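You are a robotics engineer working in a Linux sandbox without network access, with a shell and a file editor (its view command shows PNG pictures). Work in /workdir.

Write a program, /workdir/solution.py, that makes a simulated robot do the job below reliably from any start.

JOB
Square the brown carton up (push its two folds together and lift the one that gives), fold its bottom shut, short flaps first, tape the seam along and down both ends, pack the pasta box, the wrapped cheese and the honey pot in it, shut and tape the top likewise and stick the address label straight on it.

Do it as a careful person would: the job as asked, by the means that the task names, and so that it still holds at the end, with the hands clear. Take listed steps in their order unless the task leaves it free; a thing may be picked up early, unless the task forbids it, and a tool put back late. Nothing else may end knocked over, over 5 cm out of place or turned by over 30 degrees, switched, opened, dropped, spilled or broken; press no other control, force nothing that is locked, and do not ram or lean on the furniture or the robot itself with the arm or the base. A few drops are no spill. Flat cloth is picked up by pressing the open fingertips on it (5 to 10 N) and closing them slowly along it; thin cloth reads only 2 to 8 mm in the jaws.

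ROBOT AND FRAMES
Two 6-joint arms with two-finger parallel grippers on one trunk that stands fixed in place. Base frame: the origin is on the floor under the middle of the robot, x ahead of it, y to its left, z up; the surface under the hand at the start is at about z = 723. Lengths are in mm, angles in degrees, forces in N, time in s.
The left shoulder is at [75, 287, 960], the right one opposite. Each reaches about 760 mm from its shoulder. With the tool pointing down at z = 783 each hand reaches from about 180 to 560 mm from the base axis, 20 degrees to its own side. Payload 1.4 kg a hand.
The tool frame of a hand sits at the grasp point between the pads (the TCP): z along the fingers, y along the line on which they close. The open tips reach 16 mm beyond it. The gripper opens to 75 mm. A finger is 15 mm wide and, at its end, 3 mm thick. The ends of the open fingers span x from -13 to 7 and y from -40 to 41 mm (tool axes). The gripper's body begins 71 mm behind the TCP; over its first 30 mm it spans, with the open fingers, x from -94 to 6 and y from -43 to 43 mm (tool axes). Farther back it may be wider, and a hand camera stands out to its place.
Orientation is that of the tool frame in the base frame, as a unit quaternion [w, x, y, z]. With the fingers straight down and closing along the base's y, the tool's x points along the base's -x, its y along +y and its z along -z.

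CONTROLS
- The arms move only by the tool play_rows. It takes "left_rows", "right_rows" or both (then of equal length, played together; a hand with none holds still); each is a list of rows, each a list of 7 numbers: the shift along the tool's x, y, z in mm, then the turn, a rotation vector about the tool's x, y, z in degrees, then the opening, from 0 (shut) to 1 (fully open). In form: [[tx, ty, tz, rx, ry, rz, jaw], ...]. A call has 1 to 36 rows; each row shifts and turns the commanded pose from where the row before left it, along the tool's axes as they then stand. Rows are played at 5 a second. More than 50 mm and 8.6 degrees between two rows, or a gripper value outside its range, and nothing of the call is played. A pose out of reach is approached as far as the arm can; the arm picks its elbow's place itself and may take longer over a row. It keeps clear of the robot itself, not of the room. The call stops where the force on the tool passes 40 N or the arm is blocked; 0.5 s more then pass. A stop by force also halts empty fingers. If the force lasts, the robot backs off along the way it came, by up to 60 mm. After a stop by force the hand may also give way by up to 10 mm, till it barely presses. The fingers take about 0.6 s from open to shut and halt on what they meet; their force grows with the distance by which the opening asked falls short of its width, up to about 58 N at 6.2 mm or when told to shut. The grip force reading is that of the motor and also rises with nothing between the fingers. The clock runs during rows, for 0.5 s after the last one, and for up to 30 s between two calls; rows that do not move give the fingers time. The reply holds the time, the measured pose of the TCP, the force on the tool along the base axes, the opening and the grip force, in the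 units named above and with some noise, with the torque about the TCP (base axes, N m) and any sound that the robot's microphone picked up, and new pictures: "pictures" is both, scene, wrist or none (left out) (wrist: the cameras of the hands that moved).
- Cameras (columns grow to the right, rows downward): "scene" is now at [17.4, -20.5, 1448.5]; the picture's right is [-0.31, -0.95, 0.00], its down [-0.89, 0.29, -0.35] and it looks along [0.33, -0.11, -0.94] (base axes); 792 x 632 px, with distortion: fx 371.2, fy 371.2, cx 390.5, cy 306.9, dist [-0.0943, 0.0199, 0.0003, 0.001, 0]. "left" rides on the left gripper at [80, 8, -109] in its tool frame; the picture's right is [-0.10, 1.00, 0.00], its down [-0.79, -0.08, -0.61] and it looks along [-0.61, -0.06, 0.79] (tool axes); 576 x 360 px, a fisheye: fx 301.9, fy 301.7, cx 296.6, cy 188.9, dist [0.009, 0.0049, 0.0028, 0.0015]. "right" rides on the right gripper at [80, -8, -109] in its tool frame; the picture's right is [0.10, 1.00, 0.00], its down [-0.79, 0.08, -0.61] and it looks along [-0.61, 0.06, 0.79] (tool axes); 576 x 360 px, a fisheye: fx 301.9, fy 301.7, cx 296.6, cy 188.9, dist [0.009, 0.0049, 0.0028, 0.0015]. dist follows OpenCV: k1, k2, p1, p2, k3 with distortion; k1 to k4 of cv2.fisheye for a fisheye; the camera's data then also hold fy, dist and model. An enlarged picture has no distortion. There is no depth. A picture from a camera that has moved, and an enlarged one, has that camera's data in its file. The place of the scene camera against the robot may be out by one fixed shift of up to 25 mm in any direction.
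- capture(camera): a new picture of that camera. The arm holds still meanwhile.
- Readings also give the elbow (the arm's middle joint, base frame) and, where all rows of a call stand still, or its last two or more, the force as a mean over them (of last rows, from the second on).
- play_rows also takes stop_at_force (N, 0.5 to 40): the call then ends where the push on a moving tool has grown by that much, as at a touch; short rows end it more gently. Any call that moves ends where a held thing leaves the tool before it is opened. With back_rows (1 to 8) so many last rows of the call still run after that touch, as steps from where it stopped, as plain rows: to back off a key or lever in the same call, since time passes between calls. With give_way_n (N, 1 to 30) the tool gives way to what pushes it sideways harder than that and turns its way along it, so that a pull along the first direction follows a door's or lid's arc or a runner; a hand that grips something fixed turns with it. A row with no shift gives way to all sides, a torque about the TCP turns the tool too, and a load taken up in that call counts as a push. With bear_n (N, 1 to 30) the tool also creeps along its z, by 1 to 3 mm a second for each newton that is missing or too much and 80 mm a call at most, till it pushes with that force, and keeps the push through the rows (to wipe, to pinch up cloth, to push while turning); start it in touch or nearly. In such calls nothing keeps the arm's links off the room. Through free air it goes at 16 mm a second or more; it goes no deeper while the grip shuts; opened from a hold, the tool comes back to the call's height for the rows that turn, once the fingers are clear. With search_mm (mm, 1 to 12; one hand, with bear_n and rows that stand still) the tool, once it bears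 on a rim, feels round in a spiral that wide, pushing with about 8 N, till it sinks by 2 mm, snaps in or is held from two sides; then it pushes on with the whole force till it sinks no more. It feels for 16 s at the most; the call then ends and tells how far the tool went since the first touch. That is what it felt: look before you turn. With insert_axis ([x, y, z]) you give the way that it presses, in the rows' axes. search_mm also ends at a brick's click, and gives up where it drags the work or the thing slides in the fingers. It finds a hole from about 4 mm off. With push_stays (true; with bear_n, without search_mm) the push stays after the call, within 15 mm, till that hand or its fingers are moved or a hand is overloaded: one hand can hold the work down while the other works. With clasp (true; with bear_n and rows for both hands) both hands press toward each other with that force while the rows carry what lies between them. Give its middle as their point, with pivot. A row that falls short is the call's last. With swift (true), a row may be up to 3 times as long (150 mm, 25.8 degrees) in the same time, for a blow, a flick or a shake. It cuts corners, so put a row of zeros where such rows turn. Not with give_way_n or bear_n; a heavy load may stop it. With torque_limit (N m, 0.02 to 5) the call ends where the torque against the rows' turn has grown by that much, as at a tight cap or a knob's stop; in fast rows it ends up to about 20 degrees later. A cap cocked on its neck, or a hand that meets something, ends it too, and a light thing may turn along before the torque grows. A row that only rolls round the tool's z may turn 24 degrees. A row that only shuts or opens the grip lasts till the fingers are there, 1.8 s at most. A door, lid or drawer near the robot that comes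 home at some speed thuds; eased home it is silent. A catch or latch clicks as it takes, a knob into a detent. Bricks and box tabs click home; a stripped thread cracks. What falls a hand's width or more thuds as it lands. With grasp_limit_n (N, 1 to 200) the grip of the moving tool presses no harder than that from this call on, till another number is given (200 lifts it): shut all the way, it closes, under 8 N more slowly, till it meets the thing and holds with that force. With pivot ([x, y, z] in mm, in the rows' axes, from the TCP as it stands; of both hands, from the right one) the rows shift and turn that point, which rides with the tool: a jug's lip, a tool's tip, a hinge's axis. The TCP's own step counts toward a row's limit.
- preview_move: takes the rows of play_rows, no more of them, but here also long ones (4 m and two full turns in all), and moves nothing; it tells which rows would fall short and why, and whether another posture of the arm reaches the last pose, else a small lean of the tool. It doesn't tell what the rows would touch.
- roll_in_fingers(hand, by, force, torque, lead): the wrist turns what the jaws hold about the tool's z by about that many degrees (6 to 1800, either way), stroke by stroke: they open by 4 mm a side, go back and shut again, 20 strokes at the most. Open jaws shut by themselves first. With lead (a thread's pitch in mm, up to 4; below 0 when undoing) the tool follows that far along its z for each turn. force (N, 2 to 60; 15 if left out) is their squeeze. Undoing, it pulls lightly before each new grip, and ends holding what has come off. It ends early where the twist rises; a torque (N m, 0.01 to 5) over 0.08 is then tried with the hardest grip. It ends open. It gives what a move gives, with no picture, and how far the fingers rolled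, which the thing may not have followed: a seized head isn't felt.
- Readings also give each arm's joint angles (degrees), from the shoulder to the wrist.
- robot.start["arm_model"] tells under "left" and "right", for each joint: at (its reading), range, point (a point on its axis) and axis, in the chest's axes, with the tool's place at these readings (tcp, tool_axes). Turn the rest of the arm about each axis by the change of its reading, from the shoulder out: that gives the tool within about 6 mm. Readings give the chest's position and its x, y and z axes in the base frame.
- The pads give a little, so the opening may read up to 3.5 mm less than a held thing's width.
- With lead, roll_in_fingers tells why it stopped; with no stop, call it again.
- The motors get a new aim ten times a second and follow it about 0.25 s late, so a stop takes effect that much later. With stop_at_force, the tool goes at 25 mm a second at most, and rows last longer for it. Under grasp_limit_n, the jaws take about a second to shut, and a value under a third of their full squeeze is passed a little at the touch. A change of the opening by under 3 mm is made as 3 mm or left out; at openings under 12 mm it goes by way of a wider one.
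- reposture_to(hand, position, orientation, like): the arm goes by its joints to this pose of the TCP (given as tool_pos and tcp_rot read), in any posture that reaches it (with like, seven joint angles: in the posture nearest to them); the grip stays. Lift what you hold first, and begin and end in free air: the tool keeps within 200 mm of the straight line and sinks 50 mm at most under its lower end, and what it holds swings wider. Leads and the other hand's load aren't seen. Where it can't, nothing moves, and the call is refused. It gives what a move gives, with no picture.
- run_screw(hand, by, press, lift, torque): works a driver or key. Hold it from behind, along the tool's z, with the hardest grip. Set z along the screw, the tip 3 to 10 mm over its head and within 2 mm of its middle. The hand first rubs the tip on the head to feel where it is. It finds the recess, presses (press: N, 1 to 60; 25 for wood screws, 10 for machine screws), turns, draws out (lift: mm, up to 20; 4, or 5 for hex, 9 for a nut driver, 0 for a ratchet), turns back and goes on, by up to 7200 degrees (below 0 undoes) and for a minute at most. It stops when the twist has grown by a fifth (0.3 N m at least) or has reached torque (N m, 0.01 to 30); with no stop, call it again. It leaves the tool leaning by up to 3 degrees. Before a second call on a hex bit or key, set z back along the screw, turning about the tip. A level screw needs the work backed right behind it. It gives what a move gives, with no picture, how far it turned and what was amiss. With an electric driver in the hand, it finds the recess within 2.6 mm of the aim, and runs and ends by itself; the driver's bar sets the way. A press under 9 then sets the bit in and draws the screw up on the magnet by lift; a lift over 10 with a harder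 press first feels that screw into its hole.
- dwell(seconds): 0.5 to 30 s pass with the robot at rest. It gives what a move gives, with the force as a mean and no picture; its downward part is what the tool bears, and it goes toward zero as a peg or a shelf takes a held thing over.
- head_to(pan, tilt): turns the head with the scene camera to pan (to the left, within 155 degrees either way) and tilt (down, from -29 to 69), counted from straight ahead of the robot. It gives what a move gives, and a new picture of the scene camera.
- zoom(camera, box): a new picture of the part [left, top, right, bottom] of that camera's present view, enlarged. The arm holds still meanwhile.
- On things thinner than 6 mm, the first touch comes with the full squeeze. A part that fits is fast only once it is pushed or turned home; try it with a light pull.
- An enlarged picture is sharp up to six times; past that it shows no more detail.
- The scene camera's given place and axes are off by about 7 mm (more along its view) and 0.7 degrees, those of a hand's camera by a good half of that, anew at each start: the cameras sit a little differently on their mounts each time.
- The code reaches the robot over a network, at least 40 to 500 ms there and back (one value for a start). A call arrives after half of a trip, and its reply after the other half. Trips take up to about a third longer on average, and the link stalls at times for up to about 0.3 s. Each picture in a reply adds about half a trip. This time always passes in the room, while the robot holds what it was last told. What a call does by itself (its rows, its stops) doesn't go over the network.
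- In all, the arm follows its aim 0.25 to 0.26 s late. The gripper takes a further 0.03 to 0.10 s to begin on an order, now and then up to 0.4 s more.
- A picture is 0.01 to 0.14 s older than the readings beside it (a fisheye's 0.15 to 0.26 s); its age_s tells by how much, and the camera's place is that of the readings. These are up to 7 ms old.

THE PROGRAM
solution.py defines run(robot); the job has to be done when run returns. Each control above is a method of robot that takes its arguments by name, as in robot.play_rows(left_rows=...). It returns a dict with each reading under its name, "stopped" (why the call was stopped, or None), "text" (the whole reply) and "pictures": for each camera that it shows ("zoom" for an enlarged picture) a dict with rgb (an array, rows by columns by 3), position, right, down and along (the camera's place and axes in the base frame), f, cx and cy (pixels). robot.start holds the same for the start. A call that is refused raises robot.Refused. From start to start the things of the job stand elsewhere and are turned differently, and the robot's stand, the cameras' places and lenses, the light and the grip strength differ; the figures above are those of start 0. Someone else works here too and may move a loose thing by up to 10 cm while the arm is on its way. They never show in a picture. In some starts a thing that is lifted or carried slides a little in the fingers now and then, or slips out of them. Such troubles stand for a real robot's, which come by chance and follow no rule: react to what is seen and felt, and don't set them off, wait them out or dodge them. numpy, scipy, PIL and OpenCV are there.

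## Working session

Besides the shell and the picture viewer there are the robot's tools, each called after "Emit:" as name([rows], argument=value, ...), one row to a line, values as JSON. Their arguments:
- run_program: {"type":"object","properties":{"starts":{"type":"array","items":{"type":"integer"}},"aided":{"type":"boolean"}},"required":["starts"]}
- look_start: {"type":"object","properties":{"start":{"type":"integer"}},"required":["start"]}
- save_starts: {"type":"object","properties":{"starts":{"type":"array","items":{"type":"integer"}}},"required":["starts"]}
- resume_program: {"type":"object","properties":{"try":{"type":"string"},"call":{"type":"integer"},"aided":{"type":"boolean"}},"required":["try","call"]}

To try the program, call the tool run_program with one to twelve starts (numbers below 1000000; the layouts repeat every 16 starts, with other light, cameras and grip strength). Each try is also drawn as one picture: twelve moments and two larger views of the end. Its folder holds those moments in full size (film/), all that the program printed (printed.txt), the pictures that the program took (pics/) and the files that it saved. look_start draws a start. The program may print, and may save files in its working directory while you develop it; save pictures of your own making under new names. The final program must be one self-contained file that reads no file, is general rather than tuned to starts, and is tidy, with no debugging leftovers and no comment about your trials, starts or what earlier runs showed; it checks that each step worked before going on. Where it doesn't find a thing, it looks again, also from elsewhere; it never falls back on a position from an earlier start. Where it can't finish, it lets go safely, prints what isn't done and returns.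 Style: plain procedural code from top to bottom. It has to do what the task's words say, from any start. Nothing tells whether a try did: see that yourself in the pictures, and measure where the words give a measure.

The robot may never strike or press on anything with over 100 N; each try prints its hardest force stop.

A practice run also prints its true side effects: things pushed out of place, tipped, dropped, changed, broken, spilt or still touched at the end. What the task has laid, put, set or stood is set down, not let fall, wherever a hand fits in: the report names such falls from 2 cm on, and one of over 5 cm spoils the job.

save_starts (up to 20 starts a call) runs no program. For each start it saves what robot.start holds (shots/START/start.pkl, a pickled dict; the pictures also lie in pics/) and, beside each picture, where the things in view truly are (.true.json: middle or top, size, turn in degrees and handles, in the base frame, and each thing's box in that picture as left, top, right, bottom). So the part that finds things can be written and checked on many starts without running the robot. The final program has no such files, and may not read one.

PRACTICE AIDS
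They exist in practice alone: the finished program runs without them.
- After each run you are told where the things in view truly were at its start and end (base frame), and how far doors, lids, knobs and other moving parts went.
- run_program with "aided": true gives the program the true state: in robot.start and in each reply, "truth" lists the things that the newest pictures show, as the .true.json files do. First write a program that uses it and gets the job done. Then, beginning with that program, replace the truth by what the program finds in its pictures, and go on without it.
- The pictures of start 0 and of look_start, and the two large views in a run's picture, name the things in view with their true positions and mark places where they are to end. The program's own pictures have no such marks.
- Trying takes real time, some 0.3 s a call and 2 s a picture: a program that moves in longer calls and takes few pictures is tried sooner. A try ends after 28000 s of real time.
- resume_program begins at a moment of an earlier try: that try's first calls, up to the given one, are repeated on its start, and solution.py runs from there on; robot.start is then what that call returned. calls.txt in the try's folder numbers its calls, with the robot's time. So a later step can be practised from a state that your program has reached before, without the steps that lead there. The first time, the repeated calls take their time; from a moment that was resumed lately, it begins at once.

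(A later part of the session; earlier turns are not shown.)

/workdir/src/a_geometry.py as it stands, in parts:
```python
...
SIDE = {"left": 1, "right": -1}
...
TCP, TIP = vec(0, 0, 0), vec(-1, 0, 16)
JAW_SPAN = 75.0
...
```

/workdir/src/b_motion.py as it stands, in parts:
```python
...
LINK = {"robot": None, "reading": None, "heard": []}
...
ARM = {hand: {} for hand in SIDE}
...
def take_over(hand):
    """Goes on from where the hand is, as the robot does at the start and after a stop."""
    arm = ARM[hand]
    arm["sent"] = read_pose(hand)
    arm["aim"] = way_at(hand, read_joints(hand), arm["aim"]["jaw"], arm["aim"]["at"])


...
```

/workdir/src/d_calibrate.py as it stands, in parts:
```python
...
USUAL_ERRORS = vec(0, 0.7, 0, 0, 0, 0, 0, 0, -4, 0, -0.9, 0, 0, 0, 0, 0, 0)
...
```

```bash
cd /workdir && cat src/h_turn.py src/i_flaps.py src/j_tape.py src/y_run.py
```

```text
# ---------------------------------------------------------------- turning the carton

PINCH = vec(3, 0, 16)
SHUT, TAPING_YAW = (92, 92, 90, 90), 20


def flap_grip(hand, carton, flap, offset, slant):
    """A pinch on a flap, in the carton's own frame. The fingers come slanting from the hand's side."""
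    middle, own, half = boards(carton)[flap]
    out, along, _ = own.T
    inward = along * np.sign(-SIDE[hand] * along[1])
    axes = frame(inward * sin(slant) - out * cos(slant), np.cross(out, inward))
    place = middle + out * (half[0] - 28) + inward * offset
    return carton["axes"].T @ (place - carton["middle"]), carton["axes"].T @ axes


def gripping(carton, grip, up=0, jaw=0):
    return way(carton["middle"] + carton["axes"] @ grip[0] + Z * up, carton["axes"] @ grip[1], jaw, PINCH)


def moved(carton, place, axes):
    """The carton at another place, turned by the given axes."""
    return carton_at(place, axes @ carton["axes"], carton["upper"], carton["lower"], carton["shear"])


def drawn_back(point, distance, up=0, **changes):
    return shifted(point, Z * up - point["axes"][:, 2] * distance, **changes)


def camera_room(hand, carton, point):
    """How far the hand's camera stays from the carton."""
    camera = carried(hand_balls(hand, 0)[:3], point["place"] - point["axes"] @ point["at"], point["axes"])
    return gap_to_solids(camera, boards(carton).values())


def tumble_ways(carton, flap, place, yaw, hand, offset, slant, dip):
    """Way points for standing a lying carton on its far end: to reach its flap, to pinch it, to carry it and to leave it."""
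    grip, middle = flap_grip(hand, carton, flap, offset, slant), carton["middle"]
    old_yaw = heading(boards(carton)[flap][1][:, 0]) + 180
    ahead, across = turn(Z * old_yaw)[:, :2].T
    edge = vec(*middle[:2], MAT_Z) + ahead * max(ahead @ (m - middle) + np.abs(ahead @ a) @ half for m, a, half in boards(carton).values())

    def tilted(angle):
        return moved(carton, edge + turn(across * angle) @ (middle - edge), turn(across * angle))

    dipped = gripping(tilted(dip), grip)["axes"]
    pinch = [{**gripping(tilted(dip * part), grip, jaw=jaw), "axes": dipped} for part, jaw in ((0, 50), (0.5, 20), (0.7, 0))]
    poses = [moved(carton, tilted(dip)["middle"] + (place - tilted(dip)["middle"]) * min(1, 1.3 * t),
                   turn(Z * wrapped(yaw - old_yaw) * t) @ turn(across * (dip + (90 - dip) * t))) for t in np.linspace(0, 1, 6)]
    carry, end = [gripping(pose, grip, 30) for pose in poses], gripping(poses[-1], grip)
    leave = [{**end, "jaw": 30}, drawn_back(end, 25, 40, jaw=30), drawn_back(end, 60, 45, jaw=30)]
    return [drawn_back(pinch[0], 75), pinch[0]], pinch[1:], carry + [end], leave


def tumble(carton, flap, place, yaw):
    """Takes a lying carton by the flap at its upper near edge and stands it on its far end; tells whether it held."""
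    def worth(choice):
        reach, pinch, carry, leave = tumble_ways(carton, flap, place, yaw, *choice)
        held = gripping(carton, flap_grip(choice[0], carton, flap, *choice[1:3]))
        return min(ease(choice[0], reach + pinch + carry + leave, surroundings()), camera_room(choice[0], carton, held))

    edge = boards(carton)[flap][2][1] - 117
    choice, value = choose([(hand, offset - edge, slant, dip) for dip in (15, 25, 35) for slant in (60, 70, 50)
                            for offset in (-10, -35, -60) for hand in SIDE], worth, 8)
    #D print('  tumble', choice, round(value))
    if value < 0:
        raise Trouble("the carton's flap is out of reach")
    hand = choice[0]
    reach, pinch, carry, leave = tumble_ways(carton, flap, place, yaw, *choice)
    travel(hand, reach[0])
    if has_moved(carton):
        return False
    settle(hand, within=2)
    move({hand: reach[1:]}, mm=12)
    move({hand: pinch}, mm=6, deg=3, grasp_limit_n=30, rest=0.6)
    held = read_gap(hand) > 0.8
    #D tell('pinch', read_gap(hand), off(hand))
    if held:
        move({hand: carry[:-1]}, mm=15, deg=4, rest=0.6)
        settle(hand, within=3)
        #D tell('carried', read_gap(hand), off(hand))
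        move({hand: carry[-1:]}, mm=5, rest=0.4)
        move({hand: leave[:1]}, rest=0.6)
        move({hand: leave[1:]}, mm=15)
    else:
        move({hand: reach[::-1]}, mm=12)
    return held


def stand_up():
    """Stands the carton up, bottom uppermost, with a short flap toward each hand."""
    place = vec(np.clip(WORLD["mat"][0] - 50, 420, 440), np.clip(0, WORLD["mat"][1] - 80, WORLD["mat"][1] + 80), 0)
    for _ in range(3):
        tube = WORLD["carton"]
        if tumble(tube, (LEFT, -1), place, 0):
            look_at_carton(carton_at(place, turn(Z * 90), shear=-tube["shear"]), shear=3)
            return
        tube = look_at_carton()
        if norm(tube["middle"][:2] - tube_station()[:2]) > 25:
            lean_tube(carry_tube(*take_tube(tube)), 100)
    raise Trouble("the carton's flap is not caught")


def swing_round(place, yaw):
    """Lifts the standing carton by a long flap and sets it down at a place, with its seam at a heading."""
    carton = WORLD["carton"]
    poses = [moved(carton, carton["middle"] + (place - carton["middle"]) * t, turn(Z * (yaw - yaw_of(carton)) * t)) for t in np.linspace(0, 1, 6)]

    def ways(offset, slant):
        grip = flap_grip("right", carton, (RIGHT, 1), offset, slant)
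        first, last = gripping(carton, grip, jaw=40), gripping(poses[-1], grip, jaw=30)
        return [drawn_back(first, 50, 35), first], [gripping(pose, grip, 20) for pose in poses], [last, drawn_back(last, 50, 45)]

    choice, value = choose([(offset, slant) for slant in (60, 50, 40) for offset in (-10, -35)], lambda c: ease("right", sum(ways(*c), [])))
    #D print('  swing', choice, round(value))
    reach, carry, leave = ways(*choice)
    travel("right", reach[0])
    if not has_moved(carton):
        settle("right", within=2)
        move({"right": reach[1:]}, mm=14)
        move({"right": [aim("right", jaw=0)]}, grasp_limit_n=30, rest=0.6)
        #D tell('pinch', read_gap('right'), off('right'))
        if read_gap("right") > 0.8:
            move({"right": carry}, mm=15, deg=4, rest=0.4)
            move({"right": [{**leave[0], "jaw": 0}]}, mm=5, rest=0.4)
            WORLD["carton"] = poses[-1]
        move({"right": [aim("right", jaw=30)]}, rest=0.6)
        move({"right": [drawn_back(aim("right"), 50, 45)]}, mm=15)
    look_at_carton()
# ---------------------------------------------------------------- folding flaps

def flap_way(carton, side, angle, radius, axes, newtons=0, along=0):
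    """The shut fingers on the outside of an upper flap that stands at an angle, at a radius from its crease."""
    _, inward, direction, _ = wall(carton, side)
    out, face = Z * cos(angle) + inward * sin(angle), inward * cos(angle) - Z * sin(angle)
    corner = TIP + vec(8, 3, 0) * np.tanh(4 * face @ axes)
    return way(hinge(carton, side) + direction * along + out * radius - face * BOARD / 2, axes, 0, corner, face * newtons)


def fold_pair(sides, finger, first, last, seconds):
    """Both hands fold a flap each and hold it till the crease has set. finger(hand, side, angle) gives the way points."""
    carton = WORLD["carton"]
    starts = {hand: finger(hand, side, min(first, carton["upper"][side] - 25)) for hand, side in sides.items()}
    for hand, start in starts.items():
        travel(hand, shifted(start, 45 * Z + 20 * SIDE[hand] * Y, axes=turn(-20 * SIDE[hand] * X) @ start["axes"]), rest=0)
    if has_moved(carton):
        return
    move({hand: [start] for hand, start in starts.items()}, rest=0.6)
    settle(*sides, within=2.5)
    angles = np.arange(last, first, -8)[::-1]
    for part in np.array_split(angles, 3):
        move({hand: [finger(hand, side, angle) for angle in part] for hand, side in sides.items()}, mm=12)
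        #D tell('fold', part[-1], off('left'), off('right'))
    wait(seconds)
    #D tell('held', off('left'), off('right'))
    back = {hand: [shifted(finger(hand, side, angle), push=0 * Z) for angle in np.linspace(last, 40, 7)] for hand, side in sides.items()}
    move({hand: points + [shifted(points[-1], 45 * Z + 25 * SIDE[hand] * Y)] for hand, points in back.items()}, mm=15)


def fold_short_flaps():
    """Folds the short flaps far in, so that they spring back no farther than level."""
    def finger(hand, side, angle):
        axes = pointing(hand, 12, np.interp(angle, (10, 80, 115, 155), (5, 30, 30, 15)), -90, yaw_of(WORLD["carton"]) - 90)
        radius = np.interp(angle, (-20, 25, 60, 120, 150), (62, 56, 60, 58, 54))
        return flap_way(WORLD["carton"], side, angle, radius, axes, np.interp(angle, (-10, 40), (0, 4)))

    for _ in range(3):
        fold_pair({"left": FAR, "right": NEAR}, finger, -30, 160, 25)
        carton = look_at_carton({**WORLD["carton"], "upper": vec(90, 90, 0, 0)}, flaps=(35, 35, 5, 5))
        if carton["upper"][:2].min() > 82:
            return
    raise Trouble("the short flaps do not stay down")


def long_finger(hand, side, angle):
    axes = pointing(hand, 10, np.interp(angle, (10, 75), (35, 45)), -20, yaw_of(WORLD["carton"]))
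    return flap_way(WORLD["carton"], side, angle, np.interp(angle, (-20, 60), (66, 62)), axes, np.interp(angle, (0, 60), (0, 4)))


def fold_long_flaps():
    for _ in range(3):
        fold_pair({"left": LEFT, "right": RIGHT}, long_finger, -30, 90, 20)
        carton = look_at_carton({**WORLD["carton"], "upper": vec(92, 92, 52, 52)}, flaps=(3, 3, 22, 22))
        if carton["upper"][2:].min() > 42:
            return
    raise Trouble("the long flaps do not fold")


def taping_place():
    """Where the carton's middle has to be when the taping begins."""
    x, y, _ = WORLD["mat"]
    return vec(np.clip(x - 80, 406, 430), np.clip(y + 30, -50, 30), 0)


def fold_bottom():
    fold_short_flaps()
    for _ in range(3):
        swing_round(taping_place(), TAPING_YAW)
        if norm((WORLD["carton"]["middle"] - taping_place())[:2]) < 22 and abs(yaw_of(WORLD["carton"]) - TAPING_YAW) < 8:
            return fold_long_flaps()
    raise Trouble("the carton does not turn")
# ---------------------------------------------------------------- taping

GUN_BALLS = np.array([(x, 0, 29, 19) for x in (-48, -16, 16, 48)] + [(80, -5, 29, 25), (200, -18, 29, 32), (226, -26, 29, 28)]
                     + [(*ROLL + 30 * vec(cos(a), sin(a), 0), 31) for a in range(0, 360, 60)], float)
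WALL_REACH = LENGTH / 2 + BOARD / 2 + ROLLER_RADIUS


def hold_gun(place, axes):
    """Notes the pose that the tape gun has in the right hand."""
    ARM["right"]["load"] = {"weight": 4.5, "middle": place + axes @ vec(95, 12, 29), "balls": carried(GUN_BALLS, place, axes), "pose": (place, axes)}


def check_gun():
    """Measures how the gun sits in the fingers, with the hand's own camera."""
    picture, (place, axes) = hand_picture("right"), pose_of("right")
    origin, own = ARM["right"]["load"]["pose"]
    edges = placed("tape gun", origin, own)
    result = fit(picture, lambda v: (lambda p, t, solids: (place + p @ axes.T, t @ axes.T, [(place + axes @ m, axes @ a, half) for m, a, half in solids]))(
        *jolted(edges, TCP, v)), np.zeros(6), vec(4, 1.5, 4, 1.5, 4, 1.5))
    #D e = jolted(edges, TCP, result['values']); save('inhand', picture, place + e[0] @ axes.T); print('  inhand', result['values'], '%.2f' % result['share'], result['count'], read_gap('right'))
    if read_gap("right") < 12:
        raise Trouble("the tape gun has slipped out of the fingers")
    if result["share"] > 0.45:
        twist = turn(result["values"][3:])
        hold_gun(result["values"][:3] + twist @ origin, twist @ own)


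def handle_way(gun, pitch):
    return way(gun["place"] + gun["axes"] @ vec(40, 0, 26), pointing("right", pitch, yaw=gun["yaw"]), 55, TCP)


def take_gun():
    for _ in range(4):
        gun = find_thing("tape gun")
        pitch, _ = choose((40, 36, 32, 28, 24), lambda pitch: ease("right", [handle_way(gun, pitch)]), 3)
        #D print('  gun pitch', pitch)
        travel("right", shifted(handle_way(gun, pitch), 65 * Z), rest=1.2)
        gun = confirmed("right", "tape gun")
        if not gun:
            continue
        grasp = handle_way(gun, pitch)
        move({"right": [shifted(grasp, 40 * Z), grasp]}, mm=12, rest=0.6)
        settle("right", within=1.5)
        move({"right": [aim("right", jaw=0)]}, grasp_limit_n=200, rest=0.8)
        if abs(read_gap("right") - 22) < 5:
            place, axes = pose_of("right")
            hold_gun(axes.T @ (gun["place"] - place), axes.T @ gun["axes"])
            WORLD["gun's place"] = WORLD["things"].pop("tape gun")
            move({"right": [aim("right", 10 * Z), aim("right", 130 * Z + 25 * X)]}, mm=10, rest=1.2)
            return check_gun()
        move({"right": [aim("right", jaw=60)]}, rest=0.6)
        move({"right": [aim("right", 90 * Z)]})
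    raise Trouble("the tape gun is not caught")


def put_gun_back():
    gun, (origin, own) = WORLD["gun's place"], ARM["right"]["load"]["pose"]
    lying = way(gun["place"], gun["axes"] @ own.T, 0, origin)
    travel("right", shifted(lying, 110 * Z + 20 * X))
    move({"right": [shifted(lying, 16 * Z)]}, mm=12, rest=0.6)
    settle("right", within=2)
    move({"right": [lying]}, mm=4)
    ARM["right"]["load"], WORLD["things"]["tape gun"] = None, gun
    move({"right": [aim("right")]}, rest=0.4)
    #D print('  gun down', off('right'), force('right'))
    move({"right": [aim("right", jaw=55)]}, rest=0.6)
    move({"right": [aim("right", 50 * Z), aim("right", 110 * Z + 20 * X)]}, mm=15)


def on_top(carton, along, aside=0, up=0):
    return carton["middle"] + carton["axes"] @ vec(along, aside, HEIGHT / 2 + BOARD / 2 + up)


def roller_way(carton, along, up, lean, ahead=0, down=0):
    """The gun with its roller in the plane of the seam, leaning from upright, and pressing ahead and down."""
    seam, across, _ = carton["axes"].T
    gun = np.column_stack([seam * sin(lean) - Z * cos(lean), seam * cos(lean) + Z * sin(lean), -across])
    origin, own = ARM["right"]["load"]["pose"]
    return way(on_top(carton, along, WORLD["steer"], up), gun @ own.T, 0, origin + own @ ROLLER, seam * ahead - Z * down)


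def over_edge(carton, end, leans):
    """The roller's way from an end wall round the edge to the top; end is 1 for the far wall and -1 for the near one."""
    return [roller_way(carton, end * (WALL_REACH - ROLLER_RADIUS * (1 - cos(a))), ROLLER_RADIUS * sin(a), lean, -end * 9 * cos(a), 7 * sin(a))
            for a, lean in zip((0, 30, 60, 90), np.linspace(*leans, 4))]


def roll_to(carton, along, lean, **others):
    """Rolls the gun along the top, and steers against what it has strayed from the seam."""
    move({"right": [roller_way(carton, along, ROLLER_RADIUS, lean, 0, 7)], **others}, mm=5, deg=3)
    stray = (where("right", aim("right")["at"]) - carton["middle"]) @ carton["axes"][:, 1]
    WORLD["steer"] = np.clip(WORLD["steer"] - 0.6 * stray, -20, 20)
    #D tell('roll', along, 'stray', stray, off('right'), heard('rip'))


def heard(sound):
    return sum(sound in one for one in LINK["heard"])


def hold_flaps(carton):
    """Presses both long flaps down with the open left fingers, near the carton's near end."""
    def pressing(along, pitch):
        return way(on_top(carton, along), pointing("left", pitch, yaw=yaw_of(carton)), JAW_SPAN, vec(7, 0, 16), -18 * Z)

    hold = pressing(*choose([(along, pitch) for along in (-95, -80, -65) for pitch in (30, 22, 15)], lambda c: ease("left", [pressing(*c)]), 5)[0])
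    travel("left", shifted(hold, 72 * Z, push=0 * Z))
    settle("left", within=2)
    move({"left": [shifted(hold, 8 * Z, push=-8 * Z), hold]}, mm=7, rest=0.4)
    #D tell('hold', off('left'))


def start_tape(carton):
    """Presses the tape's end on the far wall, and rolls up over the edge."""
    WORLD["steer"] = 0
    travel("right", roller_way(carton, WALL_REACH + 25, 60, 24))
    move({"right": [roller_way(carton, WALL_REACH + 16, -36, 14)]}, mm=10, deg=3, rest=1.0)
    check_gun()
    move({"right": [roller_way(carton, WALL_REACH + 14, -36, 14)]}, rest=0.6)
    settle("right", within=2)
    before = heard("rip")
    for newtons in (9, 12, 15):
        move({"right": [roller_way(carton, WALL_REACH, up, lean, -newtons) for up, lean in ((-36, 13), (-22, 14))]}, mm=4, rest=0.4)
        #D tell('wall', newtons, off('right'), heard('rip'))
        if heard("rip") > before:
            return move({"right": over_edge(carton, 1, (17, 24))}, mm=4, deg=3)
    raise Trouble("the tape does not take on the carton's end")


def push_under_roller(carton):
    """The left fingers push the carton ahead, to where the gun can get down its near end; the roller rides along."""
    def pushing(pitch, depth):
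        return way(on_top(carton, -LENGTH / 2 - BOARD / 2, 0, -depth), pointing("left", pitch, yaw=yaw_of(carton)), JAW_SPAN, vec(-9, 0, 16))

    seam = carton["axes"][:, 0]
    start = pushing(*choose(((40, 40), (30, 30), (22, 22), (12, 16)), lambda c: ease("left", [shifted(pushing(*c), -12 * seam)]), 3)[0])
    move({"left": [aim("left", 14 * Z, push=0 * Z), shifted(start, (on_top(carton, 0)[2] + 14 - start["place"][2]) * Z - 12 * seam), shifted(start, -12 * seam)]}, mm=12)
    distance = (505 - carton["middle"][0]) / seam[0]
    ahead, shove = moved(carton, carton["middle"] + seam * distance, np.eye(3)), 6 * seam - 2 * Z
    move({"left": [shifted(start, push=shove)]}, mm=6)
    roll_to(ahead, 30, 38, left=[shifted(start, seam * distance, push=shove)])
    ahead = moved(carton, ahead["middle"] + seam * (seam @ (where("left", start["at"]) - aim("left")["place"]) - 1), np.eye(3))
    move({"left": [aim("left", -20 * seam, push=0 * Z)]}, mm=10)
    move({"left": [aim("left", 40 * Z + 130 * carton["axes"][:, 1] - 30 * seam, jaw=0)]})
    WORLD["carton"] = ahead
    park("left")
    return track_carton(ahead)


def end_tape(carton):
    """With the left fingers holding the carton, rolls down its near end and tilts the gun till it cuts."""
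    def pressing(pitch, spin):
        return way(on_top(carton, 20, 45), pointing("left", pitch, 35, spin, yaw_of(carton)), 0, TIP, -20 * Z)

    room = room_for("left", 0)
    hold = pressing(*choose([(pitch, spin) for pitch in (25, 15, 35) for spin in (-45, -70)],
                            lambda c: room(joints_at("left", shifted(pressing(*c), 40 * Z))), 30)[0])
    travel("left", shifted(hold, 40 * Z, push=0 * Z))
    move({"left": [shifted(hold, 3 * Z, push=0 * Z), hold]}, mm=8)
    move({"right": over_edge(carton, -1, (60, 57))[::-1]}, mm=4, deg=3)
    before, cuts = heard("rip"), heard("snap")
    for newtons in (9, 12, 15):
        move({"right": [roller_way(carton, -WALL_REACH, up, 60, newtons) for up in (-18, -50)]}, mm=4)
        #D tell('wall', newtons, off('right'), heard('rip'))
        if heard("rip") > before:
            break
    for lean in (44, 38, 32, 26):
        move({"right": [roller_way(carton, -WALL_REACH, -56, lean, 10)]}, mm=4, deg=2, rest=0.4)
        #D tell('cut', lean, off('right'), heard('rip'), heard('snap'))
        if heard("snap") > cuts:
            break
    move({"right": [roller_way(carton, -WALL_REACH - 20, up, 42) for up in (-50, 0)]}, mm=10, deg=4)
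    move({"left": [aim("left", 45 * Z, push=0 * Z)]}, mm=12)
    move({"right": [shifted(roller_way(carton, -WALL_REACH - 10, 45, 42), -60 * Y)]}, mm=15)
    return heard("rip") > before and heard("snap") > cuts


def tape_seam():
    """Lays one strip from the far end over the seam to the near end; tells whether all of it has taken."""
    take_gun()
    carton = look_at_carton(flaps=(2, 2, 8, 8))
    hold_flaps(carton)
    carton = track_carton({**carton, "upper": vec(*SHUT)})
    start_tape(carton)
    before = heard("rip")
    for along, lean in ((85, 28), (50, 32)):
        roll_to(carton, along, lean)
    carton = push_under_roller(carton)
    for along, lean in ((-10, 44), (-55, 50), (-105, 55)):
        roll_to(carton, along, lean)
    whole = end_tape(carton)
    #D print('  taped', whole, heard('rip') - before)
    park("left")
    put_gun_back()
    look_at_carton(flaps=(1, 1, 15, 15))
    return whole
# ---------------------------------------------------------------- the job

STEPS = (("measuring the arms", calibrate), ("finding the things", survey), ("squaring the carton up", square_up))


def begin(robot):
    LINK.update(robot=robot, reading=robot.start)
    for hand in SIDE:
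        ARM[hand].update(errors=USUAL_ERRORS, trim=np.zeros(6), load=None, aim={"jaw": JAW_SPAN, "at": TIP})
        take_over(hand)
```

```bash
cd /workdir && cat dev/z_dev.py dev/mk.py dev/n9.py dev/mock.py; cat dev/x1.py
```

```text
# ================================================================ dev hooks
import pickle, time, traceback
np.set_printoptions(precision=1,suppress=True,linewidth=220)
_log=open('log.txt','w')
def _fmt(x): return '%.1f'%x if isinstance(x,(float,np.floating)) else str(x)
def print(*a): _log.write(' '.join(map(_fmt,a)).replace('np.float64','').replace('array','')+'\n'); _log.flush()
TRUTH={}; NCALL=[0]; SHOTS=[0]
_call=call
def call(name,**k):
    try: r=_call(name,**k)
    except Trouble as e: print('  REFUSED',NCALL[0],str(e)[:200]); raise
    NCALL[0]+=1
    for e in r.get('truth') or []: TRUTH[e['name'].replace('brown carton ','')]=e
    t=[l for l in r['text'].split('\n') if not l.startswith(('clock','stops so','left_','right_','chest','head','pictures','left joints','right joints','truth','heard: rip'))]
    if name=='play_rows' and t and 'as much as was asked' not in t[0]: print('  TEXT',NCALL[0],' | '.join(t)[:160])
    return r
def T(n,k='centre'): return vec(*TRUTH[n][k])
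def refresh(): call('capture',camera='scene')
def angles():
    g=lambda k:f"{TRUTH[k]['now']:.0f}" if k in TRUTH else '?'
    return 'wall '+g('left wall')+' B '+' '.join(g(f'{a} bottom flap') for a in('left','right','front','back'))+' T '+' '.join(g(f'{a} top flap') for a in('left','right','front','back'))
def true_carton():
    try:
        P=[T(f'{k} {e} flap','pivot') for k in('front','back') for e in('bottom','top')]; a=T('front bottom flap','axis')
        return '%s yaw %.0f'%(np.mean(P,0).round(),wrapped(heading(a),180))
    except KeyError: return '?'
def tell(tag,*a):
    if TRUTH: refresh()
    print(' ',tag,'#%d'%NCALL[0],*a,'|',true_carton(),angles())
def force(h): return vec(*LINK['reading'][h+'_ft_force']).round()
def off(h): return (where(h,aim(h)['at'])-aim(h)['place']).round()
def save(name,pic,pts=None,solids=()):
    im=(255*(np.clip(np.exp(pic['light'])-12,0,255)/255)**0.8).astype(np.uint8)[:,:,::-1].copy()
    if pts is not None:
        for u,v in project(pic,pts[in_view(pic,pts,solids)]): cv2.circle(im,(int(u*8),int(v*8)),9,(0,255,255),-1,cv2.LINE_AA,3)
    cv2.imwrite('s%03d_%s.jpg'%(NCALL[0],name.replace(' ','')),im)
def shot(name,place=None,half=260):
    save(name,scene_picture(place if place is not None else WORLD['carton']['middle'] if WORLD['carton'] else WORLD['mat'],half))
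def stash(name,**d):
    if 'picture' in d: d['picture']={k:v for k,v in d['picture'].items() if k not in('light','slopes')}
    pickle.dump(dict(d,truth=dict(TRUTH),call=NCALL[0]),open('d%03d_%s.pkl'%(NCALL[0],name.replace(' ','')),'wb'))
def mark(name):
    call('dwell',seconds=0.5)
    W={k:({a:b for a,b in v.items() if a not in('light','slopes')} if k=='view' else v) for k,v in WORLD.items()}
    pickle.dump(dict(ARM=ARM,WORLD=W,heard=LINK['heard'],T=TRUTH,n=NCALL[0],name=name,clock=LINK['reading']['clock']),open(f'mark_{name}.pkl','wb'))
    print('MARK',name,NCALL[0],'t',round(LINK['reading']['clock']))
def run(robot):
    begin(robot); steps=[s for s in STEPS]
    names=[s[1].__name__ for s in steps]; first=0
    if STATE:
        for h in SIDE: ARM[h].update(STATE['ARM'][h])
        WORLD.update(STATE['WORLD']); LINK['heard']=STATE['heard']; TRUTH.update(STATE['T']); NCALL[0]=STATE['n']
        if STATE['name'] in names: first=names.index(STATE['name'])+1
    todo=[globals()[n] for n in PLAN] if PLAN else [s[1] for s in steps[first:]]
    try:
        for step in todo:
            step(); mark(step.__name__)
            if step.__name__==LAST: break
        print('END')
    except Trouble as e:
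        print('FAILED',step.__name__,NCALL[0],e)
        try: tell('fail'); shot('fail')
        except Exception: pass
    except Exception: print('CRASH',traceback.format_exc()[-700:])
    if not KEEP_HEAD: call('head_to',pan=150,tilt=0)
NAMES={'tape gun':'red tape gun','label':'address label'}
def seen_thing(name,t,n=1):
    e=TRUTH.get(NAMES.get(name,name)); d='?'
    if e: d='%s %.0f'%((t['place']-vec(*(e['handles'][0] if 'gun' in name else e['centre'])))[:2].round(),wrapped(t['yaw']-e['yaw']-(90 if name=='label' else 0),180)*(name!='honey pot'))
    print('  saw',name[:7],n,t['place'][:2].round(),round(t['yaw']),'err',d,'%.2f %.2f'%(t['share'],t['colour']),t['count'])
def seen_carton(picture,guess,c,near,far,shear,flaps):
    e=carton_edges(c,bent_creases(guess)); save('carton',picture,e[0],e[2]); stash('carton',picture=picture,guess=guess,found=c,shear=shear,flaps=flaps)
    print('  carton #%d'%NCALL[0],c['middle'].round(),'yaw %.0f sh %.0f'%(yaw_of(c),c['shear']),c['upper'].round(),'%.2f %.2f'%(near['share'],far['share']),'|',true_carton(),angles())
#!/usr/bin/env python3
"mk.py [final] [last=step] [from=try:mark] [plan=a,b] [with=file]: builds solution.py"
import sys,glob,pickle,base64,re
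o=dict(a.split('=') if '=' in a else (a,1) for a in sys.argv[1:])
src=''.join(open(f).read().rstrip('\n')+'\n\n\n' for f in sorted(glob.glob('/workdir/src/[a-y]_*.py'))).rstrip('\n')+'\n'
if 'final' in o: out=re.sub(r'(?m)^ *#D .*\n','',src)
else:
    out=src.replace('#D ','')+open('/workdir/dev/z_dev.py').read()
    for w in filter(None,o.get('with','').split(',')): out+=open('/workdir/dev/%s.py'%w).read()
    st='None'
    if 'from' in o:
        t,m=o['from'].split(':'); f=glob.glob(f'/workdir/runs/{t}/mark_{m}.pkl')[0]; raw=open(f,'rb').read(); print(f.split('/')[3],'call',pickle.loads(raw)['n'])
        st=f'pickle.loads(__import__("base64").b64decode({base64.b64encode(raw)!r}))'
    out+=f"\nSTATE={st}\nLAST={o.get('last')!r}\nPLAN={o['plan'].split(',') if 'plan' in o else None!r}\nKEEP_HEAD={'head' in o}\n"
compile(out,'solution.py','exec'); open('/workdir/solution.py','w').write(out)
exec(open('/workdir/dev/mock.py').read())
def track_carton(g): WORLD['carton']=g; return g
def confirmed(h,n): WORLD['busy']=n; return WORLD['things'][n]
def check_gun(): pass
_g=read_gap
def read_gap(h): return 22 if h=='right' and sys._getframe(1).f_code.co_name=='take_gun' else _g(h)
N=[0]
def heard(s): N[0]+=1; return N[0]
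def prep(): WORLD['carton']=dict(carton_at(taping_place(),turn(Z*20),(92,92,52,52),SHUT if 'top' in sys.argv else (0,0,0,0)),share=.6)
for st in (0,1,3,5,6,9,11,12,14): dry(st,prep,[tape_seam])
"dry run: no physics; reports the least ease / room of each step"
exec(open('/workdir/dev/new.py').read())
if 'v' in sys.argv:
    _choose=choose
    def choose(c,w,enough=7):
        r=_choose(c,w,enough); print('    ',sys._getframe(1).f_code.co_name,str(r[0]).replace('np.float64',''),round(r[1])); return r
WORST={}; STEP=['']
def ideal(h,w):
    set_reading(**{h:(*chain(h,joints_at(h,w))[:2],max(w['jaw'],3))})
def note(k,v,info):
    if v<WORST.get((STEP[0],k),(99,))[0]: WORST[STEP[0],k]=(v,info)
def play(paths,rest=0,**o):
    who=sys._getframe(2).f_code.co_name if sys._getframe(1).f_code.co_name=='move' else sys._getframe(1).f_code.co_name
    n=len(next(iter(paths.values())))
    for k in list(range(0,n,2))+[n-1]:
        for h,p in paths.items(): ideal(h,p[k]); ARM[h]['aim']=p[k]
        B={h:body_balls(h,read_joints(h),read_gap(h)) for h in SIDE}
        note('arms',gap_to_balls(*B.values()),who)
        for h,p in paths.items():
            note('spare',spare(h,led_joints(h,p[k])),who+h[0]); note('room',gap_to_solids(B[h],surroundings(but=WORLD.get('busy'))),who+h[0])
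def call(name,**k): return {'text':'','stopped':None}
def has_moved(c): return False
def look_at_carton(guess=None,**k):
    WORLD['carton']=dict(guess or WORLD['carton'],share=.6); park(); c=WORLD['carton']; P=carton_edges(c,[])[0]
    note('box',gap_to_solids(np.column_stack([P,0*P[:,0]]),surroundings()),''); return c
def find_thing(name): park(); return WORLD['things'][name]
def setup(st):
    TR=layout(st); C,yaw=true_flat(TR); WORLD.update(mat=vec(*MATS[st],723),things=true_things(TR),carton=None,flat=dict(place=C,yaw=yaw,axes=turn(Z*yaw))); WORLD.pop('busy',0)
    for h in SIDE:
        ARM[h].update(errors=USUAL_ERRORS,load=None,aim=way(vec(330,520*SIDE[h],1000),pointing(h,10,yaw=35*SIDE[h]),75)); ideal(h,ARM[h]['aim'])
def dry(st,prep,steps):
    setup(st); WORST.clear(); prep(); o=[]
    for s in steps:
        STEP[0]=s.__name__
        try: s()
        except Trouble as e: o.append('FAIL %s %s'%(s.__name__,e)); break
    lim={'spare':4,'room':8,'arms':12,'box':5}
    print(st,*o,*['%s:%s %.0f %s;'%(k[0][:9],k[1],v,i) for k,(v,i) in WORST.items() if v<lim[k[1]]])
def probe():
    h='left'; rng=np.random.default_rng(1); D=[]
    travel(h,way(vec(380,170,880),pointing(h,12,15,-20),0)); p0,R0=ARM[h]['sent']
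    while len(D)<500:
        w=way(vec(rng.uniform(150,340),rng.uniform(-120,380),rng.uniform(725,1000)),pointing(h,rng.uniform(-10,45),rng.uniform(-15,55),rng.uniform(-110,60)))
        q=joints_at(h,w)
        if min((q-LOWEST).min(),(HIGHEST-q).min())<2: continue
        p,R=chain(h,q)[:2]
        r=LINK['robot'].preview_move(left_rows=[[*map(float,R0.T@(p-p0)),*map(float,turn_of(R0.T@R)),0]])
        D.append((q,r['text']))
    pickle.dump(D,open('D.pkl','wb')); park()
def label_look():
    h='left'; L=WORLD['things']['label']; A=L['axes']; P=L['place']+A@vec(-57,0,75)
    for k,(pit,d) in enumerate(((60,70),(75,45))):
        R=turn(Z*L['yaw'])@pointing(h,pit); w=way(P-R[:,2]*d+Z*15,R,40); print(ease(h,[w]))
        travel(h,w,rest=1.2); pic=hand_picture(h); e=placed('label',L['place'],A); save('label',pic,e[0],e[2])
    park(); shot('label',L['place']+Z*60,110)
```

```bash
cd /workdir && cat > src/y_run.py <<'EOF'
# ---------------------------------------------------------------- the job

STEPS = (("measuring the arms", calibrate), ("finding the things", survey), ("squaring the carton up", square_up),
         ("standing it up", stand_up), ("folding its bottom shut", fold_bottom))


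def begin(robot):
    LINK.update(robot=robot, reading=robot.start)
    for hand in SIDE:
        ARM[hand].update(errors=USUAL_ERRORS, trim=np.zeros(6), load=None, aim={"jaw": JAW_SPAN, "at": TIP})
        take_over(hand)
EOF
python3 dev/mk.py && cat dev/ed.py dev/m.py
```

```text
def sub(p,a,b):
    p='/workdir/src/'+p if not p.startswith('/') else p; s=open(p).read(); assert s.count(a)>=1,(p,a[:60]); open(p,'w').write(s.replace(a,b))
def between(p,a,b,new):
    p='/workdir/src/'+p if not p.startswith('/') else p; s=open(p).read(); i=s.index(a); j=s.index(b,i) if b else len(s); open(p,'w').write(s[:i]+new+s[j:])
#!/usr/bin/env python3
"m.py try pattern [cols] [width]: montage into /workdir/pics/m.png"
import sys,glob,os
from PIL import Image,ImageDraw
d=sorted(glob.glob(f'/workdir/runs/{sys.argv[1]}'))+sorted(glob.glob(f'/workdir/runs/{sys.argv[1]}*')); d=d[0]
fs=[f for p in sys.argv[2].split(',') for f in sorted(glob.glob(d+'/'+p))]
cols=int(sys.argv[3]) if len(sys.argv)>3 else 3; w=int(sys.argv[4]) if len(sys.argv)>4 else 500
if not fs: Image.new('RGB',(20,20)).save('/workdir/pics/m.png'); print('none'); sys.exit()
ims=[Image.open(f).convert('RGB') for f in fs]; ims=[i.resize((w,int(i.height*w/i.width)),Image.LANCZOS) for i in ims]
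g=float(os.environ.get('G',0.75)); ims=[i.point(lambda v:int(255*(v/255)**g)) for i in ims]
rows=[ims[i:i+cols] for i in range(0,len(ims),cols)]; H=sum(max(i.height for i in r) for r in rows)
o=Image.new('RGB',(cols*w,H)); y=0; k=0
for r in rows:
    for j,i in enumerate(r):
        o.paste(i,(j*w,y)); ImageDraw.Draw(o).text((j*w+3,y+3),os.path.basename(fs[k])[:-4],fill=(255,255,0)); k+=1
    y+=max(i.height for i in r)
o.save('/workdir/pics/m.png'); print(len(fs),o.size)
```

Emit:
run_program(starts=[0,5,9,12], aided=true)

```text
start 0: the program ran to its end; ended at 158 s after 83 calls; force stops 1, the hardest at 40 N; side effects: parcel right is still touched; parcel back is still touched; parcel left is still touched; picture: runs/075_start0/film.png
truly, at the start (base frame, mm): pasta box middle [340.0, 210.0, 750.0], turned -87.0 degrees; brown carton inside top [310.0, -35.0, 806.0], turned -90.0 degrees; wrapped cheese middle [230.0, 200.0, 740.0], turned -147.0 degrees; honey pot middle [317.0, -559.0, 751.0], turned -86.0 degrees; address label middle [480.0, 200.0, 795.0], turned -90.0 degrees; brown carton back wall middle [355.0, -195.0, 734.0], turned to 178.0 degrees (shut 90.0, open 0.0); brown carton back bottom flap middle [264.0, -195.0, 734.0], turned to 0.0 degrees (shut 90.0, open 0.0); brown carton front bottom flap middle [264.0, -35.0, 725.0], turned to 0.0 degrees (shut 90.0, open 0.0); brown carton left wall middle [355.0, 5.0, 731.0], turned to 2.0 degrees (shut 90.0, open 0.0); brown carton left bottom flap middle [268.0, 5.0, 731.0], turned to 0.0 degrees (shut 90.0, open 0.0); brown carton back top flap middle [446.0, -195.0, 734.0], turned to 0.0 degrees (shut 90.0, open 0.0); brown carton front top flap middle [446.0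, -35.0, 725.0], turned to 0.0 degrees (shut 90.0, open 0.0); brown carton left top flap middle [442.0, 5.0, 731.0], turned to 0.0 degrees (shut 90.0, open 0.0); label feeder middle [506.0, 200.0, 757.0], turned -90.0 degrees; red tape gun middle [358.0, -420.0, 749.0], turned 0.0 degrees
truly, at the end (base frame, mm): brown carton middle [360.0, -28.0, 726.0], turned -90.0 degrees; pasta box middle [340.0, 210.0, 750.0], turned -87.0 degrees; brown carton inside top [315.0, -29.0, 807.0], turned -90.0 degrees; wrapped cheese middle [230.0, 200.0, 740.0], turned -147.0 degrees; address label middle [480.0, 200.0, 795.0], turned -90.0 degrees; brown carton left wall middle [361.0, 69.0, 805.0], turned to 72.5 degrees (shut 90.0, open 0.0); brown carton back wall middle [360.0, -78.0, 882.0], turned to 107.6 degrees (shut 90.0, open 0.0); brown carton left bottom flap middle [273.0, 69.0, 805.0], turned to 0.0 degrees (shut 90.0, open 0.0); brown carton right wall middle [359.0, -175.0, 802.0], turned to 72.4 degrees (shut 90.0, open 0.0); brown carton back bottom flap middle [268.0, -77.0, 882.0], turned to 0.0 degrees (shut 90.0, open 0.0); brown carton right bottom flap middle [271.0, -174.0, 802.0], turned to -0.0 degrees (shut 90.0, open 0.0); brown carton left top flap middle [448.0, 68.0, 805.0], turned to 0.0 degrees (shut 90.0, open 0.0); brown carton front bottom flap middle [269.0, -28.0, 726.0], turned to 0.0 degrees (shut 90.0, open 0.0); brown carton back top flap middle [451.0, -78.0, 882.0], turned to 0.0 degrees (shut 90.0, open 0.0); brown carton right top flap middle [446.0, -175.0, 802.0], turned to -0.0 degrees (shut 90.0, open 0.0); brown carton front top flap middle [451.0, -29.0, 726.0], turned to 0.1 degrees (shut 90.0, open 0.0)
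truly, parts that move: brown carton back wall turns from 90 (shut) to 0 (open) degrees: 178 at the start, 105.6 to 178 on the way, 107.6 at the end; brown carton back bottom flap turns from 90 (shut) to 0 (open) degrees: 0 at the start, 0 to 0 on the way, 0 at the end; brown carton front bottom flap turns from 90 (shut) to 0 (open) degrees: 0 at the start, 0 to 0 on the way, 0 at the end; brown carton left wall turns from 90 (shut) to 0 (open) degrees: 2 at the start, 2 to 74.4 on the way, 72.5 at the end; brown carton left bottom flap turns from 90 (shut) to 0 (open) degrees: 0 at the start, 0 to 0 on the way, 0 at the end; brown carton back top flap turns from 90 (shut) to 0 (open) degrees: 0 at the start, 0 to 0 on the way, 0 at the end; brown carton front top flap turns from 90 (shut) to 0 (open) degrees: 0 at the start, 0 to 0.1 on the way, 0.1 at the end; brown carton left top flap turns from 90 (shut) to 0 (open) degrees: 0 at the start, 0 to 0 on the way, 0 at the end

start 5: the program ran to its end; ended at 205 s after 96 calls; force stops 0; side effects: none; picture: runs/075_start5/film.png
truly, at the start (base frame, mm): brown carton middle [347.0, 25.0, 725.0], turned -69.0 degrees; pasta box middle [386.0, 386.0, 750.0], turned -60.0 degrees; brown carton inside top [306.0, 9.0, 806.0], turned -69.0 degrees; wrapped cheese middle [281.0, 316.0, 740.0], turned -72.0 degrees; honey pot middle [280.0, -481.0, 751.0], turned 53.0 degrees; address label middle [569.0, 312.0, 795.0], turned -81.0 degrees; brown carton front bottom flap middle [262.0, -8.0, 725.0], turned to 0.0 degrees (shut 90.0, open 0.0); brown carton left bottom flap middle [251.0, 30.0, 731.0], turned to 0.0 degrees (shut 90.0, open 0.0); brown carton back bottom flap middle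 [321.0, -157.0, 734.0], turned to 0.0 degrees (shut 90.0, open 0.0); brown carton left top flap middle [414.0, 94.0, 731.0], turned to 0.0 degrees (shut 90.0, open 0.0); brown carton left wall middle [333.0, 62.0, 731.0], turned to 2.0 degrees (shut 90.0, open 0.0); brown carton back wall middle [406.0, -124.0, 734.0], turned to 178.0 degrees (shut 90.0, open 0.0); brown carton front top flap middle [432.0, 58.0, 725.0], turned to 0.0 degrees (shut 90.0, open 0.0); brown carton back top flap middle [491.0, -90.0, 734.0], turned to 0.0 degrees (shut 90.0, open 0.0); label feeder middle [595.0, 316.0, 757.0], turned -81.0 degrees; red tape gun middle [411.0, -343.0, 749.0], turned -4.0 degrees
truly, at the end (base frame, mm): brown carton middle [431.0, 148.0, 725.0], turned -98.0 degrees; pasta box middle [386.0, 386.0, 750.0], turned -60.0 degrees; brown carton inside top [386.0, 154.0, 807.0], turned -98.0 degrees; wrapped cheese middle [279.0, 322.0, 740.0], turned -69.0 degrees; honey pot middle [280.0, -481.0, 751.0], turned 53.0 degrees; address label middle [569.0, 312.0, 795.0], turned -81.0 degrees; red tape gun middle [411.0, -343.0, 749.0], turned -4.0 degrees; brown carton left bottom flap middle [351.0, 210.0, 766.0], turned to 1.1 degrees (shut 90.0, open 0.0); brown carton left wall middle [438.0, 198.0, 767.0], turned to 28.7 degrees (shut 90.0, open 0.0); label feeder middle [595.0, 316.0, 757.0], turned -81.0 degrees
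truly, parts that move: brown carton front bottom flap turns from 90 (shut) to 0 (open) degrees: 0 at the start, 0 to 0.3 on the way, 0.3 at the end; brown carton left bottom flap turns from 90 (shut) to 0 (open) degrees: 0 at the start, 0 to 1.1 on the way, 1.1 at the end; brown carton back bottom flap turns from 90 (shut) to 0 (open) degrees: 0 at the start, 0 to 0.1 on the way, 0.1 at the end; brown carton left top flap turns from 90 (shut) to 0 (open) degrees: 0 at the start, 0 to 2.1 on the way, 2 at the end; brown carton left wall turns from 90 (shut) to 0 (open) degrees: 2 at the start, 2 to 79.2 on the way, 28.7 at the end; brown carton back wall turns from 90 (shut) to 0 (open) degrees: 178 at the start, 100.8 to 178 on the way, 151.3 at the end; brown carton front top flap turns from 90 (shut) to 0 (open) degrees: 0 at the start, -0.5 to 4.4 on the way, -0.5 at the end; brown carton back top flap turns from 90 (shut) to 0 (open) degrees: 0 at the start, 0 to 0.1 on the way, 0.1 at the end

start 9: the program ran to its end; ended at 449 s after 175 calls; force stops 0; side effects: none; picture: runs/075_start9/film.png
truly, at the start (base frame, mm): brown carton middle [466.0, 163.0, 725.0], turned -81.0 degrees; pasta box middle [534.0, 461.0, 750.0], turned 21.0 degrees; brown carton inside top [422.0, 156.0, 806.0], turned -81.0 degrees; wrapped cheese middle [392.0, 469.0, 740.0], turned 20.0 degrees; honey pot middle [387.0, -392.0, 751.0], turned -165.0 degrees; address label middle [647.0, 389.0, 795.0], turned -94.0 degrees; brown carton back bottom flap middle [401.0, -10.0, 734.0], turned to 0.0 degrees (shut 90.0, open 0.0); brown carton front bottom flap middle [376.0, 148.0, 725.0], turned to 0.0 degrees (shut 90.0, open 0.0); brown carton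 left bottom flap middle [373.0, 188.0, 731.0], turned to 0.0 degrees (shut 90.0, open 0.0); brown carton back wall middle [492.0, 5.0, 734.0], turned to 178.0 degrees (shut 90.0, open 0.0); brown carton left wall middle [459.0, 202.0, 731.0], turned to 2.0 degrees (shut 90.0, open 0.0); brown carton left top flap middle [546.0, 217.0, 731.0], turned to 0.0 degrees (shut 90.0, open 0.0); brown carton back top flap middle [582.0, 20.0, 734.0], turned to 0.0 degrees (shut 90.0, open 0.0); brown carton front top flap middle [556.0, 178.0, 725.0], turned to 0.0 degrees (shut 90.0, open 0.0); red tape gun middle [528.0, -228.0, 749.0], turned 1.0 degrees; label feeder middle [673.0, 388.0, 757.0], turned -94.0 degrees
truly, at the end (base frame, mm): brown carton middle [397.0, 103.0, 854.0], turned -159.0 degrees; pasta box middle [534.0, 461.0, 750.0], turned 21.0 degrees; brown carton inside top [426.0, 27.0, 899.0], turned -159.0 degrees; wrapped cheese middle [392.0, 469.0, 740.0], turned 20.0 degrees; honey pot middle [387.0, -392.0, 751.0], turned -165.0 degrees; address label middle [647.0, 389.0, 795.0], turned -94.0 degrees; red tape gun middle [528.0, -228.0, 749.0], turned 1.0 degrees
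truly, parts that move: brown carton back bottom flap turns from 90 (shut) to 0 (open) degrees: 0 at the start, -6.1 to 90.6 on the way, 53.5 at the end; brown carton front bottom flap turns from 90 (shut) to 0 (open) degrees: 0 at the start, 0 to 90.6 on the way, 53.5 at the end; brown carton left bottom flap turns from 90 (shut) to 0 (open) degrees: 0 at the start, 0 to 162 on the way, 98.8 at the end; brown carton back wall turns from 90 (shut) to 0 (open) degrees: 178 at the start, 45 to 178 on the way, 88.3 at the end; brown carton left wall turns from 90 (shut) to 0 (open) degrees: 2 at the start, 2 to 135 on the way, 91.7 at the end; brown carton left top flap turns from 90 (shut) to 0 (open) degrees: 0 at the start, 0 to 1.4 on the way, 1.2 at the end; brown carton back top flap turns from 90 (shut) to 0 (open) degrees: 0 at the start, 0 to 2.1 on the way, 1.8 at the end; brown carton front top flap turns from 90 (shut) to 0 (open) degrees: 0 at the start, -0.1 to 1.8 on the way, 0.5 at the end

start 12: the program ran to its end; ended at 182 s after 96 calls; force stops 1, the hardest at 42 N; side effects: parcel right is still touched; parcel back is still touched; picture: runs/075_start12/film.png
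truly, at the start (base frame, mm): brown carton middle [450.0, 67.0, 725.0], turned -87.0 degrees; pasta box middle [507.0, 426.0, 750.0], turned 89.0 degrees; brown carton inside top [406.0, 65.0, 806.0], turned -87.0 degrees; wrapped cheese middle [390.0, 324.0, 740.0], turned -136.0 degrees; honey pot middle [480.0, -476.0, 751.0], turned -87.0 degrees; address label middle [664.0, 313.0, 795.0], turned -95.0 degrees; brown carton left bottom flap middle [361.0, 102.0, 731.0], turned to 0.0 degrees (shut 90.0, open 0.0); brown carton left wall middle [448.0, 107.0, 731.0], turned to 2.0 degrees (shut 90.0, open 0.0); brown carton front bottom flap middle [359.0, 62.0, 725.0], turned to 0.0 degrees (shut 90.0, open 0.0); brown carton back bottom flap middle [368.0, -97.0, 734.0], turned to 0.0 degrees (shut 90.0, open 0.0); brown carton left top flap middle [535.0, 112.0, 731.0], turned to 0.0 degrees (shut 90.0, open 0.0); brown carton back wall middle [459.0, -92.0, 734.0], turned to 178.0 degrees (shut 90.0, open 0.0); brown carton front top flap middle [541.0, 72.0, 725.0], turned to 0.0 degrees (shut 90.0, open 0.0); brown carton back top flap middle [550.0, -88.0, 734.0], turned to 0.0 degrees (shut 90.0, open 0.0); label feeder middle [689.0, 310.0, 757.0], turned -95.0 degrees; red tape gun middle [489.0, -322.0, 749.0], turned 0.0 degrees
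truly, at the end (base frame, mm): brown carton middle [479.0, 37.0, 725.0], turned -95.0 degrees; pasta box middle [507.0, 426.0, 750.0], turned 89.0 degrees; brown carton inside top [435.0, 41.0, 806.0], turned -95.0 degrees; wrapped cheese middle [375.0, 417.0, 740.0], turned -134.0 degrees; honey pot middle [480.0, -476.0, 751.0], turned -87.0 degrees; address label middle [664.0, 313.0, 795.0], turned -95.0 degrees; brown carton back wall middle [474.0, -19.0, 878.0], turned to 110.6 degrees (shut 90.0, open 0.0); brown carton right wall middle [465.0, -112.0, 801.0], turned to 69.4 degrees (shut 90.0, open 0.0); brown carton back bottom flap middle [383.0, -10.0, 878.0], turned to 0.1 degrees (shut 90.0, open 0.0); brown carton right bottom flap middle [378.0, -104.0, 801.0], turned to -0.0 degrees (shut 90.0, open 0.0); brown carton back top flap middle [565.0, -27.0, 878.0], turned to 0.1 degrees (shut 90.0, open 0.0); brown carton right top flap middle [552.0, -120.0, 801.0], turned to -0.0 degrees (shut 90.0, open 0.0); brown carton front bottom flap middle [388.0, 46.0, 725.0], turned to 0.0 degrees (shut 90.0, open 0.0); brown carton front top flap middle [570.0, 29.0, 725.0], turned to 0.0 degrees (shut 90.0, open 0.0); brown carton left wall middle [488.0, 130.0, 802.0], turned to 69.4 degrees (shut 90.0, open 0.0); brown carton left bottom flap middle [401.0, 139.0, 802.0], turned to 0.1 degrees (shut 90.0, open 0.0)
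truly, parts that move: brown carton left bottom flap turns from 90 (shut) to 0 (open) degrees: 0 at the start, 0 to 0.1 on the way, 0.1 at the end; brown carton left wall turns from 90 (shut) to 0 (open) degrees: 2 at the start, 2 to 90.2 on the way, 69.4 at the end; brown carton front bottom flap turns from 90 (shut) to 0 (open) degrees: 0 at the start, 0 to 0 on the way, 0 at the end; brown carton back bottom flap turns from 90 (shut) to 0 (open) degrees: 0 at the start, 0 to 0.1 on the way, 0.1 at the end; brown carton left top flap turns from 90 (shut) to 0 (open) degrees: 0 at the start, 0 to 0.1 on the way, 0.1 at the end; brown carton back wall turns from 90 (shut) to 0 (open) degrees: 178 at the start, 89.8 to 178 on the way, 110.6 at the end; brown carton front top flap turns from 90 (shut) to 0 (open) degrees: 0 at the start, 0 to 0 on the way, 0 at the end; brown carton back top flap turns from 90 (shut) to 0 (open) degrees: 0 at the start, 0 to 0.1 on the way, 0.1 at the end
```

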